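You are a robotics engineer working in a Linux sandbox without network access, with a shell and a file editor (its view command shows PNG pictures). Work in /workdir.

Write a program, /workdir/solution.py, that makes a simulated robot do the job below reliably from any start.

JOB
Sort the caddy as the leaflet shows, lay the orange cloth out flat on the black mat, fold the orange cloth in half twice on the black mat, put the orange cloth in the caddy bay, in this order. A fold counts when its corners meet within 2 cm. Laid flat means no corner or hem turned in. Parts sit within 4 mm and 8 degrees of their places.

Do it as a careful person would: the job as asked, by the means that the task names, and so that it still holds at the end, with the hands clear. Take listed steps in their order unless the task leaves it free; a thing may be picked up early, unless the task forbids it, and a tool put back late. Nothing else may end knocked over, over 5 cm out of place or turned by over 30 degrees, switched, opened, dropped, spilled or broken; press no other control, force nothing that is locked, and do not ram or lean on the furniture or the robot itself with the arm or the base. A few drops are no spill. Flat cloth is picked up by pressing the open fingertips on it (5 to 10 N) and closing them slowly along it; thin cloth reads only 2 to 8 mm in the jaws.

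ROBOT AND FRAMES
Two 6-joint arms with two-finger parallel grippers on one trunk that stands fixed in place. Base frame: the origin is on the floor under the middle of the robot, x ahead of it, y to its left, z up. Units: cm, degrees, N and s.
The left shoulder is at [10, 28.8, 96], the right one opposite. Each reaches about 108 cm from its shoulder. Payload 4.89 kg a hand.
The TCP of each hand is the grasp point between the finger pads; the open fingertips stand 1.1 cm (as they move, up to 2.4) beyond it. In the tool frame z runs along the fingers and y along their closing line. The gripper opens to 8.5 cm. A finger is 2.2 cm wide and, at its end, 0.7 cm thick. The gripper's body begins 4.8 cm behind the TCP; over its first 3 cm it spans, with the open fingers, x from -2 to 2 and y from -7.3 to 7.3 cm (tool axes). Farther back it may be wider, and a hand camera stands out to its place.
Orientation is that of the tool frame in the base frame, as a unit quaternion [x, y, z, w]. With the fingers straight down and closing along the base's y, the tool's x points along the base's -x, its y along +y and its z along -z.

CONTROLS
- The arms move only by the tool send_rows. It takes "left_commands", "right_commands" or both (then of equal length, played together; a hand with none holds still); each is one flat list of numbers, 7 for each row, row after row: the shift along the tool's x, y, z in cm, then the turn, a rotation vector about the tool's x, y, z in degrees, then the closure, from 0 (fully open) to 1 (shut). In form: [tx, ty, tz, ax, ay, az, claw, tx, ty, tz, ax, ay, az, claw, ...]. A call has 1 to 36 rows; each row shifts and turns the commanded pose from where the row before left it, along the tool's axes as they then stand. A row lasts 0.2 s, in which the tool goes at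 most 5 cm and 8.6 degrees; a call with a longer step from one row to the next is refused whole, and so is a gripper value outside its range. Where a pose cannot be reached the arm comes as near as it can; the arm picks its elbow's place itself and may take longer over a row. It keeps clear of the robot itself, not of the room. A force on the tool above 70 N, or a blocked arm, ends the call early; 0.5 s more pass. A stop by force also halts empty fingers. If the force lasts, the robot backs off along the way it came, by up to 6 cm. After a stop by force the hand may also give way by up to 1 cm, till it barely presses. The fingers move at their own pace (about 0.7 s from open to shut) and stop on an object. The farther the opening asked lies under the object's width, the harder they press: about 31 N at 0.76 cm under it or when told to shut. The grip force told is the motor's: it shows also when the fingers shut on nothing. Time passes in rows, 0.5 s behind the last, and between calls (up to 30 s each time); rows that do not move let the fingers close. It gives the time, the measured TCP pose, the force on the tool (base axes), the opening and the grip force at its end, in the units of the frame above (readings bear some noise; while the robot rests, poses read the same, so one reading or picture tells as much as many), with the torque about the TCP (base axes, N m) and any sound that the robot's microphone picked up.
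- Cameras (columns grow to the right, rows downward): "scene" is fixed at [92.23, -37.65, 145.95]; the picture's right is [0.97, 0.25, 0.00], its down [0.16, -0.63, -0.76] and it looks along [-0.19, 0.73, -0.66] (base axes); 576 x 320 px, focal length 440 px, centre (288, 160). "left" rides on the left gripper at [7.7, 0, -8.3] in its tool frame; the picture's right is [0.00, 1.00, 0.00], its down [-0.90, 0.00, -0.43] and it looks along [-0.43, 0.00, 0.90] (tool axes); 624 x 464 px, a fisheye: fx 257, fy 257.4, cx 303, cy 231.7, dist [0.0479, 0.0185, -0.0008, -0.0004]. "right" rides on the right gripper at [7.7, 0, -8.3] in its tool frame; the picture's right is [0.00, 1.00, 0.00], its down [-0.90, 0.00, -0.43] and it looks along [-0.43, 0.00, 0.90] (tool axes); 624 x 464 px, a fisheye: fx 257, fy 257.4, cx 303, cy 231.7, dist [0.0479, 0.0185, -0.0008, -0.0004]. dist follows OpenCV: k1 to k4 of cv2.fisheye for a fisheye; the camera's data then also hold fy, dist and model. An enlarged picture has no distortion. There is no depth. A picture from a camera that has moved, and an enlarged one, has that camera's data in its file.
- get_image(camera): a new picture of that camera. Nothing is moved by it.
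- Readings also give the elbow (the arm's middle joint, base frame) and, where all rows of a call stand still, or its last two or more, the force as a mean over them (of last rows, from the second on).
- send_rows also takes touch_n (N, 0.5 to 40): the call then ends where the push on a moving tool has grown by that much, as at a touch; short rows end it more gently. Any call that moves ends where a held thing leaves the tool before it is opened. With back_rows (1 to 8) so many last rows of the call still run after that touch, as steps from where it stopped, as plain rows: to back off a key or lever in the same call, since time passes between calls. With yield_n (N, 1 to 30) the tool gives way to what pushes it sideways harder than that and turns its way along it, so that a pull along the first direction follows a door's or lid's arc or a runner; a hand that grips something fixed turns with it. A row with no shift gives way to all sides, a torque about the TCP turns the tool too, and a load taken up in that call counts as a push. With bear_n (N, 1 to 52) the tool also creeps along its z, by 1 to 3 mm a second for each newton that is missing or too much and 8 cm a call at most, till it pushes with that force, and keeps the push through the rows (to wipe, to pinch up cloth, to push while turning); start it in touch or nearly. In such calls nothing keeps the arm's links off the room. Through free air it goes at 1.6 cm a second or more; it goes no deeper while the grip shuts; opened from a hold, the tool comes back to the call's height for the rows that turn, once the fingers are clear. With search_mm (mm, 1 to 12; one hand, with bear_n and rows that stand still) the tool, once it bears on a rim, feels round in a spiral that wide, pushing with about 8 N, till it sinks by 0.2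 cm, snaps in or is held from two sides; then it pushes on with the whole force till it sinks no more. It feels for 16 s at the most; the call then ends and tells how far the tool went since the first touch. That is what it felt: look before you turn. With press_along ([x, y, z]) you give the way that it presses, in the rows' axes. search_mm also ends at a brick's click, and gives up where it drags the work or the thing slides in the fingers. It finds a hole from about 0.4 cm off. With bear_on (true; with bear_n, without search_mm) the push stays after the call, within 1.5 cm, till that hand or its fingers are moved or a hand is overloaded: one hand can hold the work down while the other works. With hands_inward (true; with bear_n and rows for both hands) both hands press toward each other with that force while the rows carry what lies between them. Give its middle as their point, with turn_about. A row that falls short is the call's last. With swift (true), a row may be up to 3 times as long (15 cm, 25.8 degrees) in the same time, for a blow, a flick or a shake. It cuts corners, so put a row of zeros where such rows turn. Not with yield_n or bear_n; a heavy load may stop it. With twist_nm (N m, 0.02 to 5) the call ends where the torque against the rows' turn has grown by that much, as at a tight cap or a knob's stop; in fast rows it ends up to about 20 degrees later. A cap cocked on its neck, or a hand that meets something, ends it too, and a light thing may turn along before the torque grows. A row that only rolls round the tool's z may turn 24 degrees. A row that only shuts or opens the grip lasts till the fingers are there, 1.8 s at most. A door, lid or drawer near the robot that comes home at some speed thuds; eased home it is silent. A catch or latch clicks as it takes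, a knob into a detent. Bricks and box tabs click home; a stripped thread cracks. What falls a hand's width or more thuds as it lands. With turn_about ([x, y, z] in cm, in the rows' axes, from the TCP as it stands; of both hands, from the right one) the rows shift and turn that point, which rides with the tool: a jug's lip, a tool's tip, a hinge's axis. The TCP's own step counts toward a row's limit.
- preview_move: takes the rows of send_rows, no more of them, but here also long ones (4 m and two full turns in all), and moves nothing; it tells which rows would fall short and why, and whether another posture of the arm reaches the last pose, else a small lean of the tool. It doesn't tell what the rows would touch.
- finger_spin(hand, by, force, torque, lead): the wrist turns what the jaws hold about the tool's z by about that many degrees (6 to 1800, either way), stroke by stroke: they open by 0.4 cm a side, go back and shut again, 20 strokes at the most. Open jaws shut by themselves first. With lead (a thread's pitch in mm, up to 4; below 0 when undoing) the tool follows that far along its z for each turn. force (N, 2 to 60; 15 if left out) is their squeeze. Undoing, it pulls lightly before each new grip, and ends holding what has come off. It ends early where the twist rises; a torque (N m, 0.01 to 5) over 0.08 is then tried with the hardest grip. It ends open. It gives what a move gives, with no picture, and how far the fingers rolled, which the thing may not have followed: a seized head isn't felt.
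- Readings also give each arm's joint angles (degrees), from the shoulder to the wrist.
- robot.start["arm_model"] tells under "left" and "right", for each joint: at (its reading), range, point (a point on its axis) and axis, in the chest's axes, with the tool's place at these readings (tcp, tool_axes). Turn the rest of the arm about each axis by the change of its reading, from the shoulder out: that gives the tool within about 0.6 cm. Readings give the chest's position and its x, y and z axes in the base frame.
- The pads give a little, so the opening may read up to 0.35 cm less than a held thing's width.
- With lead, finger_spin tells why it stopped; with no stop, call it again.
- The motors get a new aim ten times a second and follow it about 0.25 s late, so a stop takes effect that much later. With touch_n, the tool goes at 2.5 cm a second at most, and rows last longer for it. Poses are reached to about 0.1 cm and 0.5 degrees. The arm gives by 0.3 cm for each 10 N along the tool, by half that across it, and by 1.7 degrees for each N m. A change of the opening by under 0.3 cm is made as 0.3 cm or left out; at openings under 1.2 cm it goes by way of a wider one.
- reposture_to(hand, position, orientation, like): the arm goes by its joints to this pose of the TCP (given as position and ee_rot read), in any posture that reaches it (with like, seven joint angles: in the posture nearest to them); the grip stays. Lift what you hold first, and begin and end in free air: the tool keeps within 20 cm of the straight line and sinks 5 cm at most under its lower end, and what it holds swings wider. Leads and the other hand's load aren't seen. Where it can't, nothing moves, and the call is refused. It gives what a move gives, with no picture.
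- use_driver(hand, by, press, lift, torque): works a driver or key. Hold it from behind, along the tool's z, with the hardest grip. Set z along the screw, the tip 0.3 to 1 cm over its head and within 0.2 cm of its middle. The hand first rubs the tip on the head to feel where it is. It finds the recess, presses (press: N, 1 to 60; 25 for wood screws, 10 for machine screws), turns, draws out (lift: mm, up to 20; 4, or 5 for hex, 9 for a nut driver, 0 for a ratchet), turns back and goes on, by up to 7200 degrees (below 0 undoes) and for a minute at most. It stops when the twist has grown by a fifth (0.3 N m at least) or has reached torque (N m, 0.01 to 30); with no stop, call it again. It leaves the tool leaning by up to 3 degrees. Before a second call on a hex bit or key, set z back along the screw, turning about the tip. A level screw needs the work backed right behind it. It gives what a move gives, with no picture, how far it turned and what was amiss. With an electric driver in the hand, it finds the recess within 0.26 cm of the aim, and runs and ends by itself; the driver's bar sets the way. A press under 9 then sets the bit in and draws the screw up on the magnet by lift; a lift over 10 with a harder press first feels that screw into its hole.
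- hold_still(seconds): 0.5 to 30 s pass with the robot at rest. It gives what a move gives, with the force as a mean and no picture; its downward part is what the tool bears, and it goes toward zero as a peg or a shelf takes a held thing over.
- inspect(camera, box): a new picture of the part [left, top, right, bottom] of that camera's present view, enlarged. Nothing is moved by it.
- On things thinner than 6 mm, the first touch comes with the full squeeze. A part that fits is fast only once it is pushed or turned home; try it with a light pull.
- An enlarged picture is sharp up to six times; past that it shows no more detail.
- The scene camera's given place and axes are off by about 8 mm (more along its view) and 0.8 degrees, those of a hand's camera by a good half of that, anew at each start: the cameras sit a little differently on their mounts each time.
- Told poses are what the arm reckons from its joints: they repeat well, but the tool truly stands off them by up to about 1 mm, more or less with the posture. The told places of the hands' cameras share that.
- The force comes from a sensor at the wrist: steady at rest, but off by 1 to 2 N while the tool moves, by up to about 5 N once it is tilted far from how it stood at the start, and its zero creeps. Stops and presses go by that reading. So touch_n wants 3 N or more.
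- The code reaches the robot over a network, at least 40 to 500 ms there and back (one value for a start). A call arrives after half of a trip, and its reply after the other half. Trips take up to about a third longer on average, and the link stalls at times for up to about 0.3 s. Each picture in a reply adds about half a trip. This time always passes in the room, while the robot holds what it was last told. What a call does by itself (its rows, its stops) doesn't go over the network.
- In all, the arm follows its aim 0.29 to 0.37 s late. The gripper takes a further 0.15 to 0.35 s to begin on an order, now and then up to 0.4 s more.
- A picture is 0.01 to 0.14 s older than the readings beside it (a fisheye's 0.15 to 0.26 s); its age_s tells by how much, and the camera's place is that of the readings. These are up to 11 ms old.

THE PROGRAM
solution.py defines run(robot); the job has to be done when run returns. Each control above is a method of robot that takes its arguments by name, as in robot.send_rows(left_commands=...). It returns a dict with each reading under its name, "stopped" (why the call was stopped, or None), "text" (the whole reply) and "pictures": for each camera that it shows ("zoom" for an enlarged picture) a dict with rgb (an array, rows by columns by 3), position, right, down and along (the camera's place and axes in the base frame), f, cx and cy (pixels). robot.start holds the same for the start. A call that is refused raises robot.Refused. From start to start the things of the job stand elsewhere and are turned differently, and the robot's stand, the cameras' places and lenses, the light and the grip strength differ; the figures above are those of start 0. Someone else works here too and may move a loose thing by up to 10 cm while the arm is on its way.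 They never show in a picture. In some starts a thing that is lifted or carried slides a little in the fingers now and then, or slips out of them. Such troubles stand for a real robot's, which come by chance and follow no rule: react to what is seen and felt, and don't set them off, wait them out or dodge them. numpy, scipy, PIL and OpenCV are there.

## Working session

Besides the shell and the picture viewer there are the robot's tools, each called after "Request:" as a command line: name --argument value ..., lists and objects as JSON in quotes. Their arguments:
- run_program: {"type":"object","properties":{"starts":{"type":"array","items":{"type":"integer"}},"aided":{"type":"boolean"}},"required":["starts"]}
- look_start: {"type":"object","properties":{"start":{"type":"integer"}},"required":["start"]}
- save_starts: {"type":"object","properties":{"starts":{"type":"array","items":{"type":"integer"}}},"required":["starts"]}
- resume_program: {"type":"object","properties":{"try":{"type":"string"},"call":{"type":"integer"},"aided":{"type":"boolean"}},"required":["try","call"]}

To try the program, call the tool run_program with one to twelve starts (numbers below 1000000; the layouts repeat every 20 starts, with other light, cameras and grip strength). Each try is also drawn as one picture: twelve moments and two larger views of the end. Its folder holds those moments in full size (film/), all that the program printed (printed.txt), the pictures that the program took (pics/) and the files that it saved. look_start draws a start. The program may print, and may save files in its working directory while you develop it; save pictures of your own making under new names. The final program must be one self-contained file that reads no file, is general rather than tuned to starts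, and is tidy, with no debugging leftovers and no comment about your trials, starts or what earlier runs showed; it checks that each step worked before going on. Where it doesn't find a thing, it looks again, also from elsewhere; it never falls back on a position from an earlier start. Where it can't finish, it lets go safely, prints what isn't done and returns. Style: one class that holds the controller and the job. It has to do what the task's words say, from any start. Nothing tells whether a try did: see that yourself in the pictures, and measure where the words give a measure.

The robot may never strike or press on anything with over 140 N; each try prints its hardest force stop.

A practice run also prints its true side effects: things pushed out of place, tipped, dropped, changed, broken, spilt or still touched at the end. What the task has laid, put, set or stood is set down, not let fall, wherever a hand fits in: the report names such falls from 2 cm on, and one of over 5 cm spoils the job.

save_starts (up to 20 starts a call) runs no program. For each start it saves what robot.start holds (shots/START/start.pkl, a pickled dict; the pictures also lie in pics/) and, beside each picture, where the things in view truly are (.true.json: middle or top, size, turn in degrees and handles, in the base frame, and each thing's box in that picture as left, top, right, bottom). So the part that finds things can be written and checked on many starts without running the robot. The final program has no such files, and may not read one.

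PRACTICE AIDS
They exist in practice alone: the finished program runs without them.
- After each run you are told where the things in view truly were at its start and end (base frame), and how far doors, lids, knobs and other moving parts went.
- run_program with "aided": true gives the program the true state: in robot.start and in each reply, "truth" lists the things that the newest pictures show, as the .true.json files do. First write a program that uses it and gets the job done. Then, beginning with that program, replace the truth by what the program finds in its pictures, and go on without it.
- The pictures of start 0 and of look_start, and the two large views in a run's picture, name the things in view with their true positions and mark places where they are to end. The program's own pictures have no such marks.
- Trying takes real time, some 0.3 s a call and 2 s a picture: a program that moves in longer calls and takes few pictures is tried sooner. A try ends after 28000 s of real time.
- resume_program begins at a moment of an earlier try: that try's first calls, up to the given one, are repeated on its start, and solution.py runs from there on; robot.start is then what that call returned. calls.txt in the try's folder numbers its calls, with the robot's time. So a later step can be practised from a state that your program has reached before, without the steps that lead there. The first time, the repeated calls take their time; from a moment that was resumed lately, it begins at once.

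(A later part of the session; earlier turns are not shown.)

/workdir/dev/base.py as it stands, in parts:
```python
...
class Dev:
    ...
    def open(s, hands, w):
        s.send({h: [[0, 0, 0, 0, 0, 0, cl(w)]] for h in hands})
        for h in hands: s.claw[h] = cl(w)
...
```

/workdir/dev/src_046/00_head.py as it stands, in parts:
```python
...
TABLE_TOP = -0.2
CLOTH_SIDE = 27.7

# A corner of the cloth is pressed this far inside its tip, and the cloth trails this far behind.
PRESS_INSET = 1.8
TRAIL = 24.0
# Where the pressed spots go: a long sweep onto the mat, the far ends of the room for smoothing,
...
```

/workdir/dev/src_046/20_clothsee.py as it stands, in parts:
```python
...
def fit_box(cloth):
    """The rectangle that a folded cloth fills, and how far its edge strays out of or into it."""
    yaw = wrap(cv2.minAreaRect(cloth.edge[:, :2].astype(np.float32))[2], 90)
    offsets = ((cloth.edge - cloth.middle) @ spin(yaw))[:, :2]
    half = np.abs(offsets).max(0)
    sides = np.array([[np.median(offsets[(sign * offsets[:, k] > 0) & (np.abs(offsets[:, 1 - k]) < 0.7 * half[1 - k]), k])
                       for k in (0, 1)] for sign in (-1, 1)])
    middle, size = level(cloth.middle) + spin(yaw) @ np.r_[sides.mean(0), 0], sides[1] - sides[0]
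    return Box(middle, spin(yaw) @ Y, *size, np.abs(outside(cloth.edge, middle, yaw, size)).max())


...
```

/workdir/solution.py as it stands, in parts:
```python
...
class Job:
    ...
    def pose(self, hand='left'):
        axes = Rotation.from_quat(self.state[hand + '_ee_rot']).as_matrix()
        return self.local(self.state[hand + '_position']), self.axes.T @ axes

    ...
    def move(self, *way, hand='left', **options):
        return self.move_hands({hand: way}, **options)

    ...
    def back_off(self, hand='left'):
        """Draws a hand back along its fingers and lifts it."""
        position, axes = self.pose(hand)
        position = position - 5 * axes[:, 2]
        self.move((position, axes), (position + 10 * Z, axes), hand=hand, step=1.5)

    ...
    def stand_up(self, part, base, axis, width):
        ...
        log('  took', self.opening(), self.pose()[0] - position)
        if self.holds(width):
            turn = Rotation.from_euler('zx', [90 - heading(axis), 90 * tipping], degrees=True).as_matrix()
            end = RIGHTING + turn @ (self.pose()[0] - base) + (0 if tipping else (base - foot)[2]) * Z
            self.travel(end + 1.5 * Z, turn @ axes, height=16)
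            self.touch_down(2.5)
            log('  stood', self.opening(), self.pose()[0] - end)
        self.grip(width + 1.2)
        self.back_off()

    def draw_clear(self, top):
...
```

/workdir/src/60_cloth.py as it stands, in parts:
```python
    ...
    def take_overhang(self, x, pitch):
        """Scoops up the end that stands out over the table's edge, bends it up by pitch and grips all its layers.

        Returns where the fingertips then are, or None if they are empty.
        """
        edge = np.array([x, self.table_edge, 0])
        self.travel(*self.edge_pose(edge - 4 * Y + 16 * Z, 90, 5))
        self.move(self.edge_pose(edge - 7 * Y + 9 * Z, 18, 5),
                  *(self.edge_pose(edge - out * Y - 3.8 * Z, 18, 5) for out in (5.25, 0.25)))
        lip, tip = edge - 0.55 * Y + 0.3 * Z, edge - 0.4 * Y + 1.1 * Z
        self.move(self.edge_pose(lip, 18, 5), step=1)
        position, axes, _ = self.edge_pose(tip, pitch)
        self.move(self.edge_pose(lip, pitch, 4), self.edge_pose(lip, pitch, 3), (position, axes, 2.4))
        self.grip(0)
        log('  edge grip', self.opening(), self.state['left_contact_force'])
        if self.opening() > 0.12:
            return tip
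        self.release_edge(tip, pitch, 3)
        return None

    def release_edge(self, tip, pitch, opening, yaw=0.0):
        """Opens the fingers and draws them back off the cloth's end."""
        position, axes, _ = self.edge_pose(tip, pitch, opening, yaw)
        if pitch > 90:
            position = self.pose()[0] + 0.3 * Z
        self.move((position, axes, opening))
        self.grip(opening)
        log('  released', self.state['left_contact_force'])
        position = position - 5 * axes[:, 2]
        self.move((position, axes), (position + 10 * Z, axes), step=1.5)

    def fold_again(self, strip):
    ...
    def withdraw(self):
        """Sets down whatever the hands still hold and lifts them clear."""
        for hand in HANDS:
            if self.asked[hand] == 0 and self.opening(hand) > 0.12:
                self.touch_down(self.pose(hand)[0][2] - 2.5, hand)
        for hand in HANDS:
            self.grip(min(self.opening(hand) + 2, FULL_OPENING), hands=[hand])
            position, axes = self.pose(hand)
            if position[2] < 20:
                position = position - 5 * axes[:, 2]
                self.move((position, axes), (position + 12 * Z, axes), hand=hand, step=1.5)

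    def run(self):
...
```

Request:
run_program --starts '[0,1,2,3]' --aided true

```text
start 0: the program ran to its end; ended at 88 s after 66 calls; force stops 0; side effects: none; picture: runs/048_start0/film.png
truly, at the start (base frame, cm): blue guitar polish bottle middle [83.8, 27.0, 79.1], turned -45.0 degrees; yellow fretboard oil bottle middle [88.5, 22.3, 78.6], turned -45.0 degrees; green string cleaner bottle middle [77.4, 25.3, 78.1], turned -45.0 degrees; white nut lubricant bottle middle [86.8, 15.9, 77.6], turned -45.0 degrees; red wax pot middle [75.7, 18.9, 76.5], turned -45.0 degrees; purple coarse fret eraser middle [80.4, 14.2, 76.7], turned -45.0 degrees; pink fine fret eraser middle [82.1, 20.6, 76.7], turned -45.0 degrees; orange cloth middle [96.6, 35.7, 75.6], its own corners [[96.6, 45.8, 74.1], [87.1, 35.0, 74.1], [99.2, 26.5, 74.1], [108.1, 36.4, 74.2]], 32% lying open; black mat top [66.5, 44.6, 74.2], turned -45.0 degrees; caddy bay top [82.1, 20.6, 74.7], turned -45.0 degrees
truly, at the end (base frame, cm): blue guitar polish bottle middle [83.8, 27.0, 79.1], turned -45.0 degrees; yellow fretboard oil bottle middle [89.2, 22.0, 76.1], turned 45.0 degrees; green string cleaner bottle middle [77.4, 25.3, 78.1], turned -45.0 degrees; white nut lubricant bottle middle [86.8, 15.9, 77.6], turned -45.0 degrees; red wax pot middle [75.7, 18.9, 76.5], turned -45.0 degrees; purple coarse fret eraser middle [80.4, 14.2, 76.7], turned -45.0 degrees; pink fine fret eraser middle [82.1, 20.6, 76.7], turned -45.0 degrees; orange cloth middle [96.6, 35.7, 75.6], its own corners [[96.6, 45.8, 74.1], [87.1, 35.0, 74.1], [99.2, 26.5, 74.1], [108.1, 36.4, 74.2]], 32% lying open; black mat top [66.5, 44.6, 74.2], turned -45.0 degrees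; caddy bay top [82.1, 20.6, 74.7], turned -45.0 degrees; care kit caddy middle [86.3, 16.4, 75.3], turned -45.0 degrees; leaflet middle [108.0, 51.2, 87.3], turned -44.0 degrees

start 1: the program ran to its end; ended at 88 s after 66 calls; force stops 0; side effects: none; picture: runs/048_start1/film.png
truly, at the start (base frame, cm): blue guitar polish bottle middle [83.8, 27.0, 79.1], turned -45.0 degrees; yellow fretboard oil bottle middle [88.5, 22.3, 78.6], turned -45.0 degrees; green string cleaner bottle middle [77.4, 25.2, 78.1], turned -45.0 degrees; white nut lubricant bottle middle [86.8, 15.9, 77.6], turned -45.0 degrees; red wax pot middle [75.7, 18.9, 76.5], turned -45.0 degrees; purple coarse fret eraser middle [80.4, 14.2, 76.7], turned -45.0 degrees; pink fine fret eraser middle [82.1, 20.6, 76.7], turned -45.0 degrees; orange cloth middle [96.6, 35.7, 75.6], its own corners [[96.6, 45.8, 74.1], [87.1, 35.0, 74.1], [99.2, 26.5, 74.1], [108.1, 36.4, 74.2]], 32% lying open; black mat top [66.5, 44.6, 74.2], turned -45.0 degrees; caddy bay top [82.1, 20.6, 74.7], turned -45.0 degrees; blue t-shirt middle [32.9, 81.8, 77.1], its own corners (two of the hem, then the upper outer ends) [[25.4, 80.7, 74.4], [29.5, 80.1, 74.4], [39.2, 78.3, 74.3], [22.3, 84.5, 74.3]], the middle of its top edge [43.8, 88.8, 75.6], 18% lying open
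truly, at the end (base frame, cm): blue guitar polish bottle middle [83.8, 27.0, 79.1], turned -45.0 degrees; yellow fretboard oil bottle middle [88.5, 22.6, 76.1], turned -160.0 degrees; green string cleaner bottle middle [77.4, 25.2, 78.1], turned -45.0 degrees; white nut lubricant bottle middle [86.8, 15.9, 77.6], turned -45.0 degrees; red wax pot middle [75.7, 18.9, 76.5], turned -45.0 degrees; purple coarse fret eraser middle [80.4, 14.2, 76.7], turned -45.0 degrees; pink fine fret eraser middle [82.1, 20.6, 76.7], turned -45.0 degrees; orange cloth middle [96.6, 35.7, 75.6], its own corners [[96.6, 45.8, 74.1], [87.1, 35.0, 74.1], [99.2, 26.5, 74.1], [108.1, 36.4, 74.2]], 32% lying open; black mat top [66.5, 44.6, 74.2], turned -45.0 degrees; caddy bay top [82.1, 20.6, 74.7], turned -45.0 degrees; care kit caddy middle [86.3, 16.3, 75.3], turned -45.0 degrees; leaflet middle [102.5, 57.9, 87.3], turned -44.0 degrees

start 2: the program ran to its end; ended at 104 s after 66 calls; force stops 0; side effects: none; picture: runs/048_start2/film.png
truly, at the start (base frame, cm): blue guitar polish bottle middle [83.8, 27.0, 79.1], turned -45.0 degrees; yellow fretboard oil bottle middle [88.5, 22.3, 78.6], turned -45.0 degrees; green string cleaner bottle middle [77.4, 25.2, 78.1], turned -45.0 degrees; white nut lubricant bottle middle [86.8, 15.9, 77.6], turned -45.0 degrees; red wax pot middle [75.7, 18.9, 76.5], turned -45.0 degrees; purple coarse fret eraser middle [80.4, 14.2, 76.7], turned -45.0 degrees; pink fine fret eraser middle [82.1, 20.6, 76.7], turned -45.0 degrees; orange cloth middle [96.6, 35.7, 75.6], its own corners [[96.6, 45.8, 74.1], [87.1, 35.0, 74.1], [99.2, 26.5, 74.1], [108.1, 36.4, 74.2]], 32% lying open; black mat top [66.5,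 44.6, 74.2], turned -45.0 degrees; caddy bay top [82.1, 20.6, 74.7], turned -45.0 degrees; blue t-shirt middle [32.9, 81.8, 77.1], its own corners (two of the hem, then the upper outer ends) [[25.4, 80.7, 74.4], [29.5, 80.1, 74.4], [39.2, 78.3, 74.3], [22.3, 84.5, 74.3]], the middle of its top edge [43.8, 88.8, 75.6], 18% lying open; care kit caddy middle [86.3, 16.3, 75.3], turned -45.0 degrees
truly, at the end (base frame, cm): blue guitar polish bottle middle [83.8, 27.0, 79.1], turned -45.0 degrees; yellow fretboard oil bottle middle [89.3, 21.9, 76.1], turned -135.0 degrees; green string cleaner bottle middle [77.4, 25.2, 78.1], turned -45.0 degrees; white nut lubricant bottle middle [86.8, 15.9, 77.6], turned -45.0 degrees; red wax pot middle [75.7, 18.9, 76.5], turned -45.0 degrees; purple coarse fret eraser middle [80.4, 14.2, 76.7], turned -45.0 degrees; pink fine fret eraser middle [82.1, 20.6, 76.7], turned -45.0 degrees; orange cloth middle [96.6, 35.7, 75.6], its own corners [[96.6, 45.8, 74.1], [87.1, 35.0, 74.1], [99.2, 26.5, 74.1], [108.1, 36.4, 74.2]], 32% lying open; black mat top [66.5, 44.6, 74.2], turned -45.0 degrees; caddy bay top [82.1, 20.6, 74.7], turned -45.0 degrees; care kit caddy middle [86.3, 16.3, 75.3], turned -45.0 degrees; leaflet middle [103.1, 61.1, 87.3], turned -43.0 degrees

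start 3: the program ran to its end; ended at 203 s after 146 calls; force stops 0; side effects: none; picture: runs/048_start3/film.png
truly, at the start (base frame, cm): blue guitar polish bottle middle [83.8, 27.0, 79.1], turned -45.0 degrees; yellow fretboard oil bottle middle [88.5, 22.3, 78.6], turned -45.0 degrees; green string cleaner bottle middle [77.4, 25.2, 78.1], turned -45.0 degrees; white nut lubricant bottle middle [86.8, 15.9, 77.6], turned -45.0 degrees; red wax pot middle [75.7, 18.9, 76.5], turned -45.0 degrees; purple coarse fret eraser middle [80.4, 14.2, 76.7], turned -45.0 degrees; pink fine fret eraser middle [82.1, 20.6, 76.7], turned -45.0 degrees; orange cloth middle [96.6, 35.7, 75.6], its own corners [[96.6, 45.8, 74.1], [87.1, 35.0, 74.1], [99.2, 26.5, 74.1], [108.1, 36.4, 74.2]], 32% lying open; black mat top [66.5, 44.6, 74.2], turned -45.0 degrees; caddy bay top [82.1, 20.6, 74.7], turned -45.0 degrees; care kit caddy middle [86.3, 16.3, 75.3], turned -45.0 degrees
truly, at the end (base frame, cm): blue guitar polish bottle middle [89.3, 22.3, 76.3], turned 45.0 degrees; yellow fretboard oil bottle middle [100.1, 11.9, 78.6], turned -46.0 degrees; green string cleaner bottle middle [77.4, 25.2, 78.1], turned -45.0 degrees; white nut lubricant bottle middle [86.8, 15.9, 77.6], turned -45.0 degrees; red wax pot middle [75.7, 18.9, 76.5], turned -45.0 degrees; purple coarse fret eraser middle [80.4, 14.2, 76.7], turned -45.0 degrees; pink fine fret eraser middle [82.1, 20.6, 76.7], turned -45.0 degrees; orange cloth middle [96.6, 35.7, 75.6], its own corners [[96.6, 45.8, 74.1], [87.1, 35.0, 74.1], [99.2, 26.5, 74.1], [108.1, 36.4, 74.2]], 32% lying open; black mat top [66.5, 44.6, 74.2], turned -45.0 degrees; caddy bay top [82.1, 20.6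, 74.7], turned -45.0 degrees; care kit caddy middle [86.3, 16.3, 75.3], turned -45.0 degrees; leaflet middle [110.2, 52.1, 87.3], turned -44.0 degrees
```

```bash
cd /workdir; tail -3 runs/048_start0/log.txt; cat > /tmp/ed2.py <<'E'
def rep(a,b):
    global s
    assert s.count(a)==1,(s.count(a),a)
    s=s.replace(a,b)
p='/workdir/src/60_cloth.py'; s=open(p).read()
rep('''            position, axes = self.pose(hand)
            if position[2] < 20:
                position = position - 5 * axes[:, 2]
                self.move((position, axes), (position + 12 * Z, axes), hand=hand, step=1.5)
''','''            if self.pose(hand)[0][2] < 20:
                self.back_off(hand)
''')
rep('''        position = position - 5 * axes[:, 2]
        self.move((position, axes), (position + 10 * Z, axes), step=1.5)
''','''        self.back_off()
''')
rep('"""Scoops up the end that stands out over the table\'s edge, bends it up by pitch and grips all its layers.','"""Scoops up the end that overhangs the table, bends it up by pitch and grips all its layers.')
open(p,'w').write(s)
p='/workdir/src/20_clothsee.py'; s=open(p).read()
rep('''    sides = np.array([[np.median(offsets[(sign * offsets[:, k] > 0) & (np.abs(offsets[:, 1 - k]) < 0.7 * half[1 - k]), k])
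                       for k in (0, 1)] for sign in (-1, 1)])
''','''    midway = np.abs(offsets) < 0.7 * half
    sides = np.array([[np.median(offsets[(sign * offsets[:, k] > 0) & midway[:, 1 - k], k]) for k in (0, 1)]
                      for sign in (-1, 1)])
''')
open(p,'w').write(s)
p='/workdir/src/00_head.py'; s=open(p).read()
rep('''CLOTH_SIDE = 27.7

''','''CLOTH_SIDE = 27.7

# The free place on the mat where a toppled part is stood up again.
RIGHTING = np.array([9, -10, 0])
''')
open(p,'w').write(s)
E
python3 /tmp/ed2.py && sh mk.sh /tmp/run7.py && python3 -m pyflakes solution.py 2>&1 | head; grep -c RIGHTING solution.py
```

```text
                          ^^^^^^^^
NameError: name 'RIGHTING' is not defined

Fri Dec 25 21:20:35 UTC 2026
python3.13: No module named pyflakes
3
```

Request:
run_program --starts '[0,1,2,3]' --aided true

```text
start 0: the program ran to its end; ended at 1768 s after 1308 calls; force stops 0; side effects: none; picture: runs/049_start0/film.png
truly, at the start (base frame, cm): blue guitar polish bottle middle [83.8, 27.0, 79.1], turned -45.0 degrees; yellow fretboard oil bottle middle [88.5, 22.3, 78.6], turned -45.0 degrees; green string cleaner bottle middle [77.4, 25.3, 78.1], turned -45.0 degrees; white nut lubricant bottle middle [86.8, 15.9, 77.6], turned -45.0 degrees; red wax pot middle [75.7, 18.9, 76.5], turned -45.0 degrees; purple coarse fret eraser middle [80.4, 14.2, 76.7], turned -45.0 degrees; pink fine fret eraser middle [82.1, 20.6, 76.7], turned -45.0 degrees; orange cloth middle [96.6, 35.7, 75.6], its own corners [[96.6, 45.8, 74.1], [87.1, 35.0, 74.1], [99.2, 26.5, 74.1], [108.1, 36.4, 74.2]], 32% lying open; black mat top [66.5, 44.6, 74.2], turned -45.0 degrees; caddy bay top [82.1, 20.6, 74.7],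 turned -45.0 degrees
truly, at the end (base frame, cm): blue guitar polish bottle middle [95.5, 16.4, 79.1], turned -163.0 degrees; yellow fretboard oil bottle middle [100.0, 12.0, 78.6], turned -144.0 degrees; green string cleaner bottle middle [75.7, 25.0, 75.8], turned -64.0 degrees; white nut lubricant bottle middle [96.8, 8.7, 77.6], turned -49.0 degrees; red wax pot middle [87.0, 7.9, 76.5], turned -57.0 degrees; purple coarse fret eraser middle [93.6, 5.6, 76.7], turned 135.0 degrees; pink fine fret eraser middle [83.3, 11.1, 76.2], turned -35.0 degrees; orange cloth middle [96.6, 35.7, 75.6], its own corners [[96.6, 45.8, 74.1], [87.1, 35.0, 74.1], [99.2, 26.5, 74.1], [108.1, 36.4, 74.2]], 32% lying open; black mat top [66.5, 44.6, 74.2], turned -45.0 degrees; care kit caddy middle [86.3, 16.4, 75.3], turned -45.0 degrees

start 1: the program ran to its end; ended at 1765 s after 1162 calls; force stops 0; side effects: none; picture: runs/049_start1/film.png
truly, at the start (base frame, cm): blue guitar polish bottle middle [83.8, 27.0, 79.1], turned -45.0 degrees; yellow fretboard oil bottle middle [88.5, 22.3, 78.6], turned -45.0 degrees; green string cleaner bottle middle [77.4, 25.2, 78.1], turned -45.0 degrees; white nut lubricant bottle middle [86.8, 15.9, 77.6], turned -45.0 degrees; red wax pot middle [75.7, 18.9, 76.5], turned -45.0 degrees; purple coarse fret eraser middle [80.4, 14.2, 76.7], turned -45.0 degrees; pink fine fret eraser middle [82.1, 20.6, 76.7], turned -45.0 degrees; orange cloth middle [96.6, 35.7, 75.6], its own corners [[96.6, 45.8, 74.1], [87.1, 35.0, 74.1], [99.2, 26.5, 74.1], [108.1, 36.4, 74.2]], 32% lying open; black mat top [66.5, 44.6, 74.2], turned -45.0 degrees; caddy bay top [82.1, 20.6, 74.7], turned -45.0 degrees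; blue t-shirt middle [32.9, 81.8, 77.1], its own corners (two of the hem, then the upper outer ends) [[25.4, 80.7, 74.4], [29.5, 80.1, 74.4], [39.2, 78.3, 74.3], [22.3, 84.5, 74.3]], the middle of its top edge [43.8, 88.8, 75.6], 18% lying open
truly, at the end (base frame, cm): blue guitar polish bottle middle [95.6, 16.4, 79.1], turned -163.0 degrees; yellow fretboard oil bottle middle [100.0, 12.0, 78.6], turned -126.0 degrees; green string cleaner bottle middle [91.7, 12.6, 78.1], turned -163.0 degrees; white nut lubricant bottle middle [96.7, 8.8, 77.6], turned -49.0 degrees; red wax pot middle [87.0, 8.0, 76.5], turned -37.0 degrees; purple coarse fret eraser middle [76.1, 24.2, 75.6], turned -135.0 degrees; pink fine fret eraser middle [72.8, 21.6, 76.7], turned -151.0 degrees; orange cloth middle [96.6, 35.7, 75.6], its own corners [[96.6, 45.8, 74.1], [87.1, 35.0, 74.1], [99.2, 26.5, 74.1], [108.1, 36.4, 74.2]], 32% lying open; black mat top [66.5, 44.6, 74.2], turned -45.0 degrees; caddy bay top [82.1, 20.7, 74.7], turned -45.0 degrees; care kit caddy middle [86.3, 16.4, 75.3], turned -45.0 degrees; leaflet middle [102.5, 57.9, 87.3], turned -44.0 degrees

start 2: the program ran to its end; ended at 180 s after 97 calls; force stops 0; side effects: none; picture: runs/049_start2/film.png
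truly, at the start (base frame, cm): blue guitar polish bottle middle [83.8, 27.0, 79.1], turned -45.0 degrees; yellow fretboard oil bottle middle [88.5, 22.3, 78.6], turned -45.0 degrees; green string cleaner bottle middle [77.4, 25.2, 78.1], turned -45.0 degrees; white nut lubricant bottle middle [86.8, 15.9, 77.6], turned -45.0 degrees; red wax pot middle [75.7, 18.9, 76.5], turned -45.0 degrees; purple coarse fret eraser middle [80.4, 14.2, 76.7], turned -45.0 degrees; pink fine fret eraser middle [82.1, 20.6, 76.7], turned -45.0 degrees; orange cloth middle [96.6, 35.7, 75.6], its own corners [[96.6, 45.8, 74.1], [87.1, 35.0, 74.1], [99.2, 26.5, 74.1], [108.1, 36.4, 74.2]], 32% lying open; black mat top [66.5, 44.6, 74.2], turned -45.0 degrees; caddy bay top [82.1, 20.6, 74.7], turned -45.0 degrees; blue t-shirt middle [32.9, 81.8, 77.1], its own corners (two of the hem, then the upper outer ends) [[25.4, 80.7, 74.4], [29.5, 80.1, 74.4], [39.2, 78.3, 74.3], [22.3, 84.5, 74.3]], the middle of its top edge [43.8, 88.8, 75.6], 18% lying open; care kit caddy middle [86.3, 16.3, 75.3], turned -45.0 degrees
truly, at the end (base frame, cm): blue guitar polish bottle middle [83.8, 27.0, 79.1], turned -45.0 degrees; yellow fretboard oil bottle middle [68.5, 34.1, 75.6], turned 107.0 degrees; green string cleaner bottle middle [77.4, 25.2, 78.1], turned -45.0 degrees; white nut lubricant bottle middle [86.8, 15.9, 77.6], turned -45.0 degrees; red wax pot middle [75.7, 18.9, 76.5], turned -45.0 degrees; purple coarse fret eraser middle [80.4, 14.2, 76.7], turned -45.0 degrees; pink fine fret eraser middle [82.1, 20.6, 76.7], turned -45.0 degrees; orange cloth middle [96.6, 35.7, 75.6], its own corners [[96.6, 45.8, 74.1], [87.1, 35.0, 74.1], [99.2, 26.5, 74.1], [108.1, 36.4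, 74.2]], 32% lying open; black mat top [66.5, 44.6, 74.2], turned -45.0 degrees; caddy bay top [82.1, 20.6, 74.7], turned -45.0 degrees; care kit caddy middle [86.3, 16.3, 75.3], turned -45.0 degrees

start 3: the program ran to its end; ended at 225 s after 156 calls; force stops 0; side effects: none; picture: runs/049_start3/film.png
truly, at the start (base frame, cm): blue guitar polish bottle middle [83.8, 27.0, 79.1], turned -45.0 degrees; yellow fretboard oil bottle middle [88.5, 22.3, 78.6], turned -45.0 degrees; green string cleaner bottle middle [77.4, 25.2, 78.1], turned -45.0 degrees; white nut lubricant bottle middle [86.8, 15.9, 77.6], turned -45.0 degrees; red wax pot middle [75.7, 18.9, 76.5], turned -45.0 degrees; purple coarse fret eraser middle [80.4, 14.2, 76.7], turned -45.0 degrees; pink fine fret eraser middle [82.1, 20.6, 76.7], turned -45.0 degrees; orange cloth middle [96.6, 35.7, 75.6], its own corners [[96.6, 45.8, 74.1], [87.1, 35.0, 74.1], [99.2, 26.5, 74.1], [108.1, 36.4, 74.2]], 32% lying open; black mat top [66.5, 44.6, 74.2], turned -45.0 degrees; caddy bay top [82.1, 20.6, 74.7], turned -45.0 degrees; care kit caddy middle [86.3, 16.3, 75.3], turned -45.0 degrees
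truly, at the end (base frame, cm): blue guitar polish bottle middle [86.9, 22.9, 76.3], turned -135.0 degrees; yellow fretboard oil bottle middle [100.0, 12.0, 78.6], turned -50.0 degrees; green string cleaner bottle middle [77.4, 25.2, 78.1], turned -45.0 degrees; white nut lubricant bottle middle [86.8, 15.9, 77.6], turned -45.0 degrees; red wax pot middle [75.7, 18.9, 76.5], turned -45.0 degrees; purple coarse fret eraser middle [80.4, 14.2, 76.7], turned -45.0 degrees; pink fine fret eraser middle [82.1, 20.6, 76.7], turned -45.0 degrees; orange cloth middle [96.6, 35.7, 75.6], its own corners [[96.6, 45.8, 74.1], [87.1, 35.0, 74.1], [99.2, 26.5, 74.1], [108.1, 36.4, 74.2]], 32% lying open; black mat top [66.5, 44.6, 74.2], turned -45.0 degrees; caddy bay top [82.1, 20.6, 74.7], turned -45.0 degrees; care kit caddy middle [86.3, 16.3, 75.3], turned -45.0 degrees; leaflet middle [110.2, 52.1, 87.3], turned -44.0 degrees
```

```bash
cd /workdir; for d in runs/049*; do echo == $d; grep -n -E "lying\?|stand up|DROP|true |took|stood|FAIL|STOP|DONE|Error|put back|lost" $d/log.txt | cut -c1-150 | head -70; done
```

```text
== runs/049_start0
19:DROP yellow bottle [36.64, -0.05, 9.18]
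22:     true yellow [31.89, -0.04, 1.94] -136.0 90
30:lying? [32.82, -0.06, 0.5] [2.75, 6.38] 90.0
31:stand up False [36.01, -0.06, 1.85] [-1.0, 0.0, 0.0] 9 0.2 [31.61, -0.06, 3.15]
32:  took 2.67 [0.02, 0.05, 0.13]
33:  stood 2.67 [0.04, -0.07, 0.01]
35:     true yellow [8.97, -5.96, 1.44] 135.0 90
41:lying? [8.95, -6.93, 0.0] [6.37, 2.75] 90.0
42:stand up True [8.95, -10.11, 1.35] [0.0, 1.0, 0.0] 3 0.46 [8.95, -5.95, 2.53]
43:  took 2.67 [0.07, -0.0, -0.02]
44:  stood 2.67 [-0.09, 0.04, -0.11]
46:     true yellow [8.9, -9.99, 3.94] -141.0 0
52:lying? [8.99, -10.05, 0.0] [3.25, 3.25] 90.0
55:lying? [8.95, -10.02, 0.0] [3.19, 3.25] 90.0
69:     true yellow [46.67, 0.58, 4.44] -144.0 0
82:DROP blue bottle [37.12, 0.33, 9.95]
85:     true blue [31.54, 0.45, 2.14] 45.0 90
93:lying? [32.43, 0.33, 0.5] [3.25, 7.56] 90.0
94:stand up False [36.21, 0.33, 2.1] [-1.0, 0.0, 0.0] 0 0 0
96:     true blue [29.84, -1.1, 2.14] -135.0 90
102:lying? [30.75, -1.19, 0.5] [3.23, 7.52] 89.38
103:stand up False [34.51, -1.23, 2.1] [-1.0, 0.01, 0.0] 10 0.03 [30.27, -1.18, 3.34]
104:  took 3.16 [-0.04, -0.02, 0.03]
105:  stood 3.16 [-0.02, -0.01, 0.21]
107:     true blue [8.98, -5.25, 1.64] 135.0 90
113:lying? [8.93, -6.26, 0.0] [7.5, 3.25] 90.0
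114:stand up True [8.93, -10.01, 1.6] [0.0, 1.0, 0.0] 3 0.46 [8.93, -5.56, 2.5]
115:  took 3.16 [-0.03, 0.01, 0.06]
116:  stood 3.16 [-0.08, -0.02, -0.23]
118:     true blue [8.83, -10.06, 4.44] -162.0 0
124:lying? [8.94, -10.05, 0.0] [4.06, 4.06] 90.0
127:lying? [8.96, -10.05, 0.0] [4.06, 4.06] 90.0
141:     true blue [40.45, 0.58, 4.94] -163.0 0
154:DROP white bottle [36.34, -5.8, 8.65]
157:     true white [36.27, -5.71, 3.44] -49.0 0
176:     true white [46.74, -4.02, 3.44] -49.0 0
194:lying? [23.55, -8.47, 0.5] [4.38, 2.3] 45.0
197:lying? [23.55, -8.46, 0.5] [4.38, 2.25] 45.0
213:lying? [23.55, -8.5, 0.5] [4.42, 2.3] 45.0
216:lying? [23.54, -8.48, 0.5] [4.38, 2.3] 45.0
234:lying? [23.55, -8.46, 0.5] [4.42, 2.3] 45.0
237:lying? [23.54, -8.5, 0.5] [4.42, 2.3] 45.0
253:lying? [23.51, -8.48, 0.5] [4.42, 2.25] 45.0
256:lying? [23.56, -8.44, 0.5] [4.38, 2.3] 45.0
274:lying? [23.53, -8.49, 0.5] [4.42, 2.3] 45.0
277:lying? [23.56, -8.49, 0.5] [4.38, 2.3] 45.0
293:lying? [23.56, -8.46, 0.5] [4.42, 2.25] 45.0
296:lying? [23.53, -8.5, 0.5] [4.38, 2.3] 45.0
312:lying? [23.57, -8.49, 0.5] [4.38, 2.25] 45.0
315:lying? [23.53, -8.49, 0.5] [4.38, 2.25] 45.0
333:lying? [23.52, -8.49, 0.5] [4.38, 2.3] 45.0
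336:lying? [23.58, -8.55, 0.5] [4.49, 2.25] 48.37
349:FAIL the green bottle could not be put into its hole
362:     true red [40.51, -11.51, 2.34] -45.0 0
375:DROP pink eraser [36.46, -9.22, 10.05]
378:     true pink [33.58, -9.1, 2.04] -38.0 90
386:lying? [33.64, -9.16, 0.5] [3.96, 1.46] 0.0
387:stand up False [31.66, -9.16, 2.0] [1.0, 0.0, 0.0] 2 0.33 [34.7, -9.16, 3.2]
388:  took 1.4 [-0.02, -0.0, 0.09]
389:  stood 1.4 [0.01, 0.01, 0.02]
391:     true pink [8.97, -7.94, 1.54] -45.0 90
397:lying? [9.01, -8.03, 0.0] [1.52, 4.03] 0.0
398:stand up True [9.01, -10.05, 1.5] [0.0, 1.0, 0.0] 3 0.46 [9.01, -6.52, 2.55]
399:  took 1.4 [0.04, -0.11, 0.01]
400:  stood 1.4 [-0.05, 0.05, 0.06]
402:     true pink [8.97, -9.92, 2.04] -135.0 180
408:lying? [8.97, -10.02, 0.0] [3.15, 1.57] 90.0
411:lying? [9.01, -10.0, 0.0] [3.15, 1.57] 90.0
430:put back
432:     true pink [20.57, -11.49, 2.54] -154.0 180
== runs/049_start1
19:DROP yellow bottle [36.27, -0.13, 9.24]
22:     true yellow [31.16, -0.19, 2.11] 47.0 90
30:lying? [32.09, -0.1, 0.5] [2.75, 6.44] 90.0
31:stand up False [35.31, -0.1, 1.85] [-1.0, 0.0, 0.0] 9 0.25 [32.01, -0.1, 3.15]
32:  took 2.68 [-0.04, -0.03, -0.01]
33:  stood 2.68 [0.01, -0.05, 0.02]
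35:     true yellow [9.16, -5.89, 1.61] -45.0 90
41:lying? [9.15, -6.75, 0.0] [6.44, 2.75] 90.0
42:stand up False [9.15, -3.53, 1.35] [-0.0, -1.0, -0.0] 12 0.46 [9.15, -5.73, 2.65]
43:  took 2.64 [-0.04, 0.01, 0.02]
44:  stood 2.64 [0.03, -0.0, 0.02]
46:     true yellow [9.09, -7.66, 1.51] 135.0 90
52:lying? [9.08, -6.73, 0.0] [6.44, 2.75] 90.0
53:stand up False [9.08, -3.51, 1.35] [-0.0, -1.0, -0.0] 12 0.46 [9.08, -5.71, 2.65]
54:  took 2.64 [0.02, -0.01, 0.11]
55:  stood 2.64 [0.04, -0.04, -0.01]
57:     true yellow [9.02, -5.89, 1.51] -45.0 90
63:lying? [9.0, -6.77, 0.0] [6.37, 2.75] 90.0
64:stand up True [9.0, -9.95, 1.35] [0.0, 1.0, 0.0] 3 0.46 [9.0, -5.79, 2.53]
65:  took 2.68 [-0.06, 0.02, 0.06]
66:  stood 2.68 [0.05, 0.05, 0.05]
68:     true yellow [9.02, -10.14, 4.11] -126.0 0
74:lying? [9.05, -10.11, 0.0] [3.25, 3.31] 90.0
77:lying? [9.01, -10.16, 0.0] [3.25, 3.25] 90.0
91:     true yellow [46.72, 0.49, 4.61] -126.0 0
104:DROP blue bottle [36.22, 0.29, 10.07]
107:     true blue [30.88, 0.23, 2.31] 45.0 90
115:lying? [31.82, 0.21, 0.5] [3.25, 7.56] 90.0
116:stand up False [35.61, 0.21, 2.1] [-1.0, 0.0, 0.0] 0 0 0
118:     true blue [29.18, -1.04, 2.31] -135.0 90
124:lying? [30.08, -0.98, 0.5] [3.31, 7.62] 90.0
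125:stand up False [33.89, -0.98, 2.1] [-1.0, 0.0, 0.0] 10 0.46 [31.37, -0.98, 3.11]
126:  took 3.12 [-0.05, -0.03, 0.05]
127:  stood 3.12 [0.0, 0.02, 0.03]
129:     true blue [8.95, -5.26, 1.81] 135.0 90
135:lying? [9.01, -6.12, 0.0] [7.56, 3.25] 90.0
136:stand up True [9.01, -9.9, 1.6] [0.0, 1.0, 0.0] 3 0.46 [9.01, -5.45, 2.5]
137:  took 3.16 [-0.05, 0.01, 0.04]
138:  stood 3.16 [-0.0, -0.0, -0.06]
140:     true blue [9.02, -10.14, 4.61] -163.0 0
146:lying? [9.06, -10.17, 0.0] [4.06, 4.12] 90.0
149:lying? [9.05, -10.2, 0.0] [4.11, 4.11] 45.0
163:     true blue [40.5, 0.5, 5.11] -163.0 0
176:DROP white bottle [36.02, -5.81, 8.63]
179:     true white [36.11, -5.86, 3.61] -50.0 0
199:     true white [46.78, -4.1, 3.61] -49.0 0
212:DROP green bottle [36.4, -5.09, 10.5]
215:     true green [31.86, -5.43, 3.71] -40.0 50
223:lying? [32.75, -5.28, 0.5] [4.9, 2.65] 7.85
224:stand up False [35.18, -4.94, 1.65] [-0.99, -0.14, -0.0] 9 0.46 [33.4, -5.19, 3.17]
225:  took 2.28 [0.0, -0.11, 0.13]
226:  stood 2.28 [0.02, 0.09, -0.04]
228:     true green [8.88, -5.19, 1.41] 135.0 90
234:lying? [8.88, -5.95, 0.0] [5.25, 2.25] 90.0
235:stand up False [8.88, -3.33, 1.15] [-0.0, -1.0, -0.0] 12 0.46 [8.88, -5.13, 2.67]
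236:  took 2.28 [-0.08, -0.07, 0.1]
237:  stood 2.28 [0.06, 0.01, 0.01]
239:     true green [9.51, -8.23, 1.41] -45.0 90
245:lying? [9.53, -7.35, 0.0] [5.31, 2.31] 90.0
246:stand up False [9.53, -4.69, 1.15] [-0.0, -1.0, -0.0] 12 0.46 [9.53, -6.49, 2.67]
247:  took 2.28 [0.03, 0.01, 0.12]
248:  stood 2.28 [0.03, 0.03, 0.0]
250:     true green [9.02, -6.46, 1.31] 135.0 90
256:lying? [8.94, -7.31, 0.0] [5.25, 2.25] 90.0
257:stand up True [8.94, -9.94, 1.15] [0.0, 1.0, 0.0] 3 0.46 [8.94, -6.15, 2.54]
258:  took 2.28 [-0.05, -0.01, 0.05]
259:  stood 2.28 [-0.05, -0.0, 0.13]
261:     true green [8.95, -10.21, 3.61] -162.0 0
278:     true green [40.49, -5.01, 4.11] -162.0 0
294:     true red [40.55, -11.73, 2.51] -44.0 0
== runs/049_start2
19:DROP yellow bottle [37.08, -0.1, 9.22]
22:     true yellow [32.26, -0.1, 2.11] -135.0 90
30:lying? [33.23, -0.07, 0.5] [2.69, 6.44] 90.0
31:stand up False [36.45, -0.07, 1.85] [-1.0, 0.0, 0.0] 9 0.2 [34.25, -0.07, 3.15]
32:  took 2.66 [0.03, -0.05, 0.08]
33:  stood 2.66 [-0.07, 0.1, 0.0]
35:     true yellow [8.77, -5.85, 1.61] 135.0 90
41:lying? [8.77, -6.65, 0.0] [6.37, 2.75] 90.0
42:stand up False [8.77, -3.46, 1.35] [-0.0, -1.0, -0.0] 12 0.46 [8.77, -5.66, 2.65]
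43:  took 2.63 [-0.04, 0.04, 0.02]
44:  #93 STOP stopped in row 28 (left hand): the held thing left the tool; the comma
65:FAIL an arm did not reach its place
== runs/049_start3
19:DROP yellow bottle [35.99, 0.0, 9.19]
22:     true yellow [35.93, -0.03, 4.54] -45.0 0
30:lying? [35.93, -0.09, 0.5] [3.31, 3.31] 90.0
33:lying? [35.99, -0.05, 0.5] [3.38, 3.31] 90.0
45:     true yellow [46.6, 0.62, 4.54] -50.0 0
58:DROP blue bottle [36.93, 0.38, 10.0]
61:     true blue [31.54, 0.39, 2.24] 45.0 90
69:lying? [32.53, 0.32, 0.5] [3.19, 7.56] 90.0
70:stand up False [36.32, 0.32, 2.1] [-1.0, 0.0, 0.0] 0 0 0
72:     true blue [29.63, -0.95, 2.24] -135.0 90
78:lying? [30.61, -0.96, 0.5] [7.62, 3.25] -0.0
79:stand up False [34.42, -0.96, 2.1] [-1.0, -0.0, -0.0] 10 0.03 [30.19, -0.96, 3.34]
80:FAIL a place is out of reach
```

```bash
cd /workdir; sed -n 44,52p runs/049_start2/log.txt | cut -c1-200; echo; grep -v "pic p" runs/049_start0/log.txt | sed -n 10,75p | cut -c1-170; echo ....; sed -n '412,$p' runs/049_start0/log.txt | grep -v "pic p" | cut -c1-170 | head -70
```

```text
  #93 STOP stopped in row 28 (left hand): the held thing left the tool; the comma
[9.04, -7.84, 4.17] [9.15, -7.88, 5.26] time_s: 173.3
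left_position: [67.53, 32.59, 79.25]
left_ee_rot: [-0.382, 0.924, -0.001, 0.0]
left_contact_force: [-7.5, -3.3, 27.0]
left_wrist_torque: [-0.01, 0.15, -0.05]
left_opening: 0.0
left_grip_force: 19.6
left_joint angles: [-3.8, 33.5, 0.0, 102.2, 135.6, 89.9, 41.1]

bay again [0.03, -0.02, 0.0] 0.86
lying? [32.82, -0.06, 0.5] [2.75, 6.38] 90.0
stand up False [36.01, -0.06, 1.85] [-1.0, 0.0, 0.0] 9 0.2 [31.61, -0.06, 3.15]
  took 2.67 [0.02, 0.05, 0.13]
  stood 2.67 [0.04, -0.07, 0.01]
     true yellow [8.97, -5.96, 1.44] 135.0 90
bay again [0.02, -0.02, 0.0] 0.85
lying? [8.95, -6.93, 0.0] [6.37, 2.75] 90.0
stand up True [8.95, -10.11, 1.35] [0.0, 1.0, 0.0] 3 0.46 [8.95, -5.95, 2.53]
  took 2.67 [0.07, -0.0, -0.02]
  stood 2.67 [-0.09, 0.04, -0.11]
     true yellow [8.9, -9.99, 3.94] -141.0 0
bay again [-0.02, -0.02, 0.0] 0.85
lying? [8.99, -10.05, 0.0] [3.25, 3.25] 90.0
lying? [8.95, -10.02, 0.0] [3.19, 3.25] 90.0
yellow bottle [[9.98, -9.87, 0.0], [10.24, -10.3, 0.0]]
hole [46.75, 0.49, 2.4] 0.81
part [8.97, -10.07, 5.5] 0.0 0.9
part [8.95, -10.09, 5.5] 0.0 0.9
grip 0.69 [-0.79, 0.0, 5.74] 180.0 26.0 0.0 2.7
held [-0.02, -0.0, 0.03] 2.67 30.0
carried 8.0 2.64 [0.2, -1.6, -0.1]
down -0.06 0 0.82 [0.0, -1.4, 0.5] 2.64
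     true yellow [46.67, 0.58, 4.44] -144.0 0
part [46.71, 0.48, 5.9] -0.0 0.88
seated [-0.04, -0.01, -2.0]
bay again [0.01, -0.02, 0.0] 0.85
blue bottle [[24.72, -0.85, 0.5]]
hole [40.52, 0.49, 2.4] 0.81
part [24.64, -0.34, 6.8] 0.0 0.87
grip 0.64 [-0.58, -0.16, 6.49] -165.0 20.0 0.0 3.2
held [-0.02, -0.03, -0.04] 3.19 30.5
DROP blue bottle [37.12, 0.33, 9.95]
carried 3.5 5.64 [-0.3, -1.2, -0.1]
     true blue [31.54, 0.45, 2.14] 45.0 90
part [38.16, 1.29, 6.7] -0.0 0.08
bay again [0.02, -0.02, 0.0] 0.86
lying? [32.43, 0.33, 0.5] [3.25, 7.56] 90.0
stand up False [36.21, 0.33, 2.1] [-1.0, 0.0, 0.0] 0 0 0
     true blue [29.84, -1.1, 2.14] -135.0 90
bay again [0.01, -0.03, 0.0] 0.85
lying? [30.75, -1.19, 0.5] [3.23, 7.52] 89.38
stand up False [34.51, -1.23, 2.1] [-1.0, 0.01, 0.0] 10 0.03 [30.27, -1.18, 3.34]
  took 3.16 [-0.04, -0.02, 0.03]
  stood 3.16 [-0.02, -0.01, 0.21]
     true blue [8.98, -5.25, 1.64] 135.0 90
bay again [0.01, -0.03, 0.0] 0.84
lying? [8.93, -6.26, 0.0] [7.5, 3.25] 90.0
stand up True [8.93, -10.01, 1.6] [0.0, 1.0, 0.0] 3 0.46 [8.93, -5.56, 2.5]
  took 3.16 [-0.03, 0.01, 0.06]
  stood 3.16 [-0.08, -0.02, -0.23]
     true blue [8.83, -10.06, 4.44] -162.0 0
bay again [-0.03, -0.02, 0.0] 0.84
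lying? [8.94, -10.05, 0.0] [4.06, 4.06] 90.0
lying? [8.96, -10.05, 0.0] [4.06, 4.06] 90.0
blue bottle [[9.89, -10.0, 0.0], [10.18, -9.8, 0.0]]
hole [40.5, 0.49, 2.4] 0.8
part [8.86, -10.13, 6.3] 0.0 0.86
part [8.87, -10.15, 6.3] -0.0 0.85
grip 0.69 [-0.77, 0.0, 6.5] 180.0 26.0 0.0 3.2
held [0.01, 0.01, 0.03] 3.16 30.3
carried 5.5 3.16 [0.0, -1.4, -0.4]
down -0.06 0 0.1 [1.2, -1.9, 1.2] 3.16
     true blue [40.45, 0.58, 4.94] -163.0 0
part [40.42, 0.44, 6.7] 0.0 0.85
seated [-0.08, -0.04, -2.0]
....
pink eraser [[9.09, -10.02, 0.0], [9.17, -10.09, 0.0]]
hole [46.71, -12.91, 2.4] 0.84
part [8.98, -10.0, 3.8] 89.98 0.89
grip 0.47 [-0.0, -0.8, 5.13] -90.02 26.0 -89.98 1.5
held [-0.0, 0.02, -0.0] 1.4 20.6
carried 8.0 1.4 [-0.6, -1.0, -1.3]
down -0.06 0 3.73 [0.3, -2.3, 0.4] 1.4
down -0.2 0 2.12 [0.7, -1.8, -1.2] 1.4
down 0.08 0 2.41 [0.5, -1.5, -1.1] 1.4
down -0.06 0.12 2.69 [0.6, -1.3, -0.4] 1.4
down -0.06 -0.12 2.9 [-0.5, -1.6, -0.4] 1.4
down -0.35 0 3.14 [0.3, -1.8, -0.9] 1.4
down 0.22 0 3.4 [0.6, -1.9, -0.3] 1.4
down -0.5 0 3.72 [0.7, -1.4, -0.2] 1.4
down 0.36 0 3.91 [0.0, -2.1, -1.5] 1.4
put back
     true pink [20.57, -11.49, 2.54] -154.0 180
part [46.71, -12.91, 4.2] 0.0 0.0
bay again [-0.02, -0.02, 0.0] 0.84
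lying? [20.54, -11.59, 0.5] [3.15, 1.58] 71.57
lying? [20.54, -11.58, 0.5] [3.15, 1.58] 71.57
pink eraser [[20.49, -11.65, 0.5], [20.45, -11.8, 0.5]]
hole [46.71, -12.91, 2.4] 0.85
part [20.56, -11.58, 4.3] 71.24 0.91
grip 0.51 [-0.26, -0.76, 5.13] -108.76 26.0 -71.27 1.5
held [0.01, 0.04, 0.06] 1.4 24.9
carried 5.5 1.4 [0.7, -2.0, -0.9]
down -0.06 0 3.65 [0.5, -1.8, 1.0] 1.4
down -0.2 0 3.69 [0.6, -1.8, -0.5] 1.4
down 0.08 0 3.66 [0.3, -1.7, -0.9] 1.4
down -0.06 0.12 2.12 [0.3, -1.9, -0.4] 1.4
down -0.06 -0.12 2.27 [0.1, -1.7, -1.3] 1.4
down -0.35 0 2.59 [0.0, -2.3, -1.2] 1.4
down 0.22 0 2.86 [1.6, -1.8, -1.0] 1.4
down -0.5 0 3.12 [0.9, -2.2, -1.0] 1.4
down 0.36 0 3.31 [0.2, -1.9, 0.1] 1.4
put back
     true pink [35.7, -12.92, 3.04] -173.0 132
part [46.71, -12.91, 4.2] 0.0 0.0
bay again [0.02, -0.1, 0.0] 0.8
lying? [35.68, -12.96, 0.5] [4.69, 1.61] 53.13
lying? [35.66, -12.99, 0.5] [4.71, 1.63] 52.13
pink eraser [[35.72, -13.0, 0.5], [35.7, -12.96, 0.5]]
hole [46.74, -12.93, 2.4] 0.84
part [35.2, -13.61, 4.3] 52.95 0.65
part [35.16, -13.63, 4.3] 52.62 0.65
part [46.74, -12.93, 4.2] 0.0 0.0
bay again [-0.0, -0.09, 0.0] 0.8
lying? [35.68, -12.97, 0.5] [4.71, 1.62] 52.13
lying? [35.68, -12.97, 0.5] [4.67, 1.58] 52.13
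pink eraser [[35.72, -13.0, 0.5], [35.71, -13.0, 0.5]]
hole [46.71, -12.91, 2.4] 0.85
part [35.17, -13.62, 4.3] 52.28 0.65
part [35.18, -13.61, 4.3] 52.91 0.65
part [46.71, -12.91, 4.2] 0.0 0.0
bay again [0.01, -0.07, 0.0] 0.8
lying? [35.68, -12.99, 0.5] [4.67, 1.58] 51.34
lying? [35.69, -12.98, 0.5] [4.71, 1.61] 51.34
pink eraser [[35.72, -12.97, 0.5], [35.69, -12.98, 0.5]]
hole [46.71, -12.89, 2.4] 0.85
part [35.18, -13.62, 4.3] 52.38 0.66
part [35.17, -13.63, 4.3] 52.19 0.65
part [46.71, -12.89, 4.2] 0.0 0.0
bay again [0.0, -0.06, 0.0] 0.79
lying? [35.65, -12.95, 0.5] [4.71, 1.63] 51.34
lying? [35.67, -12.96, 0.5] [4.68, 1.6] 52.13
pink eraser [[35.7, -12.96, 0.5], [35.77, -12.96, 0.5]]
hole [46.71, -12.93, 2.4] 0.84
part [35.16, -13.61, 4.3] 52.4 0.65
part [35.18, -13.63, 4.3] 52.41 0.65
```

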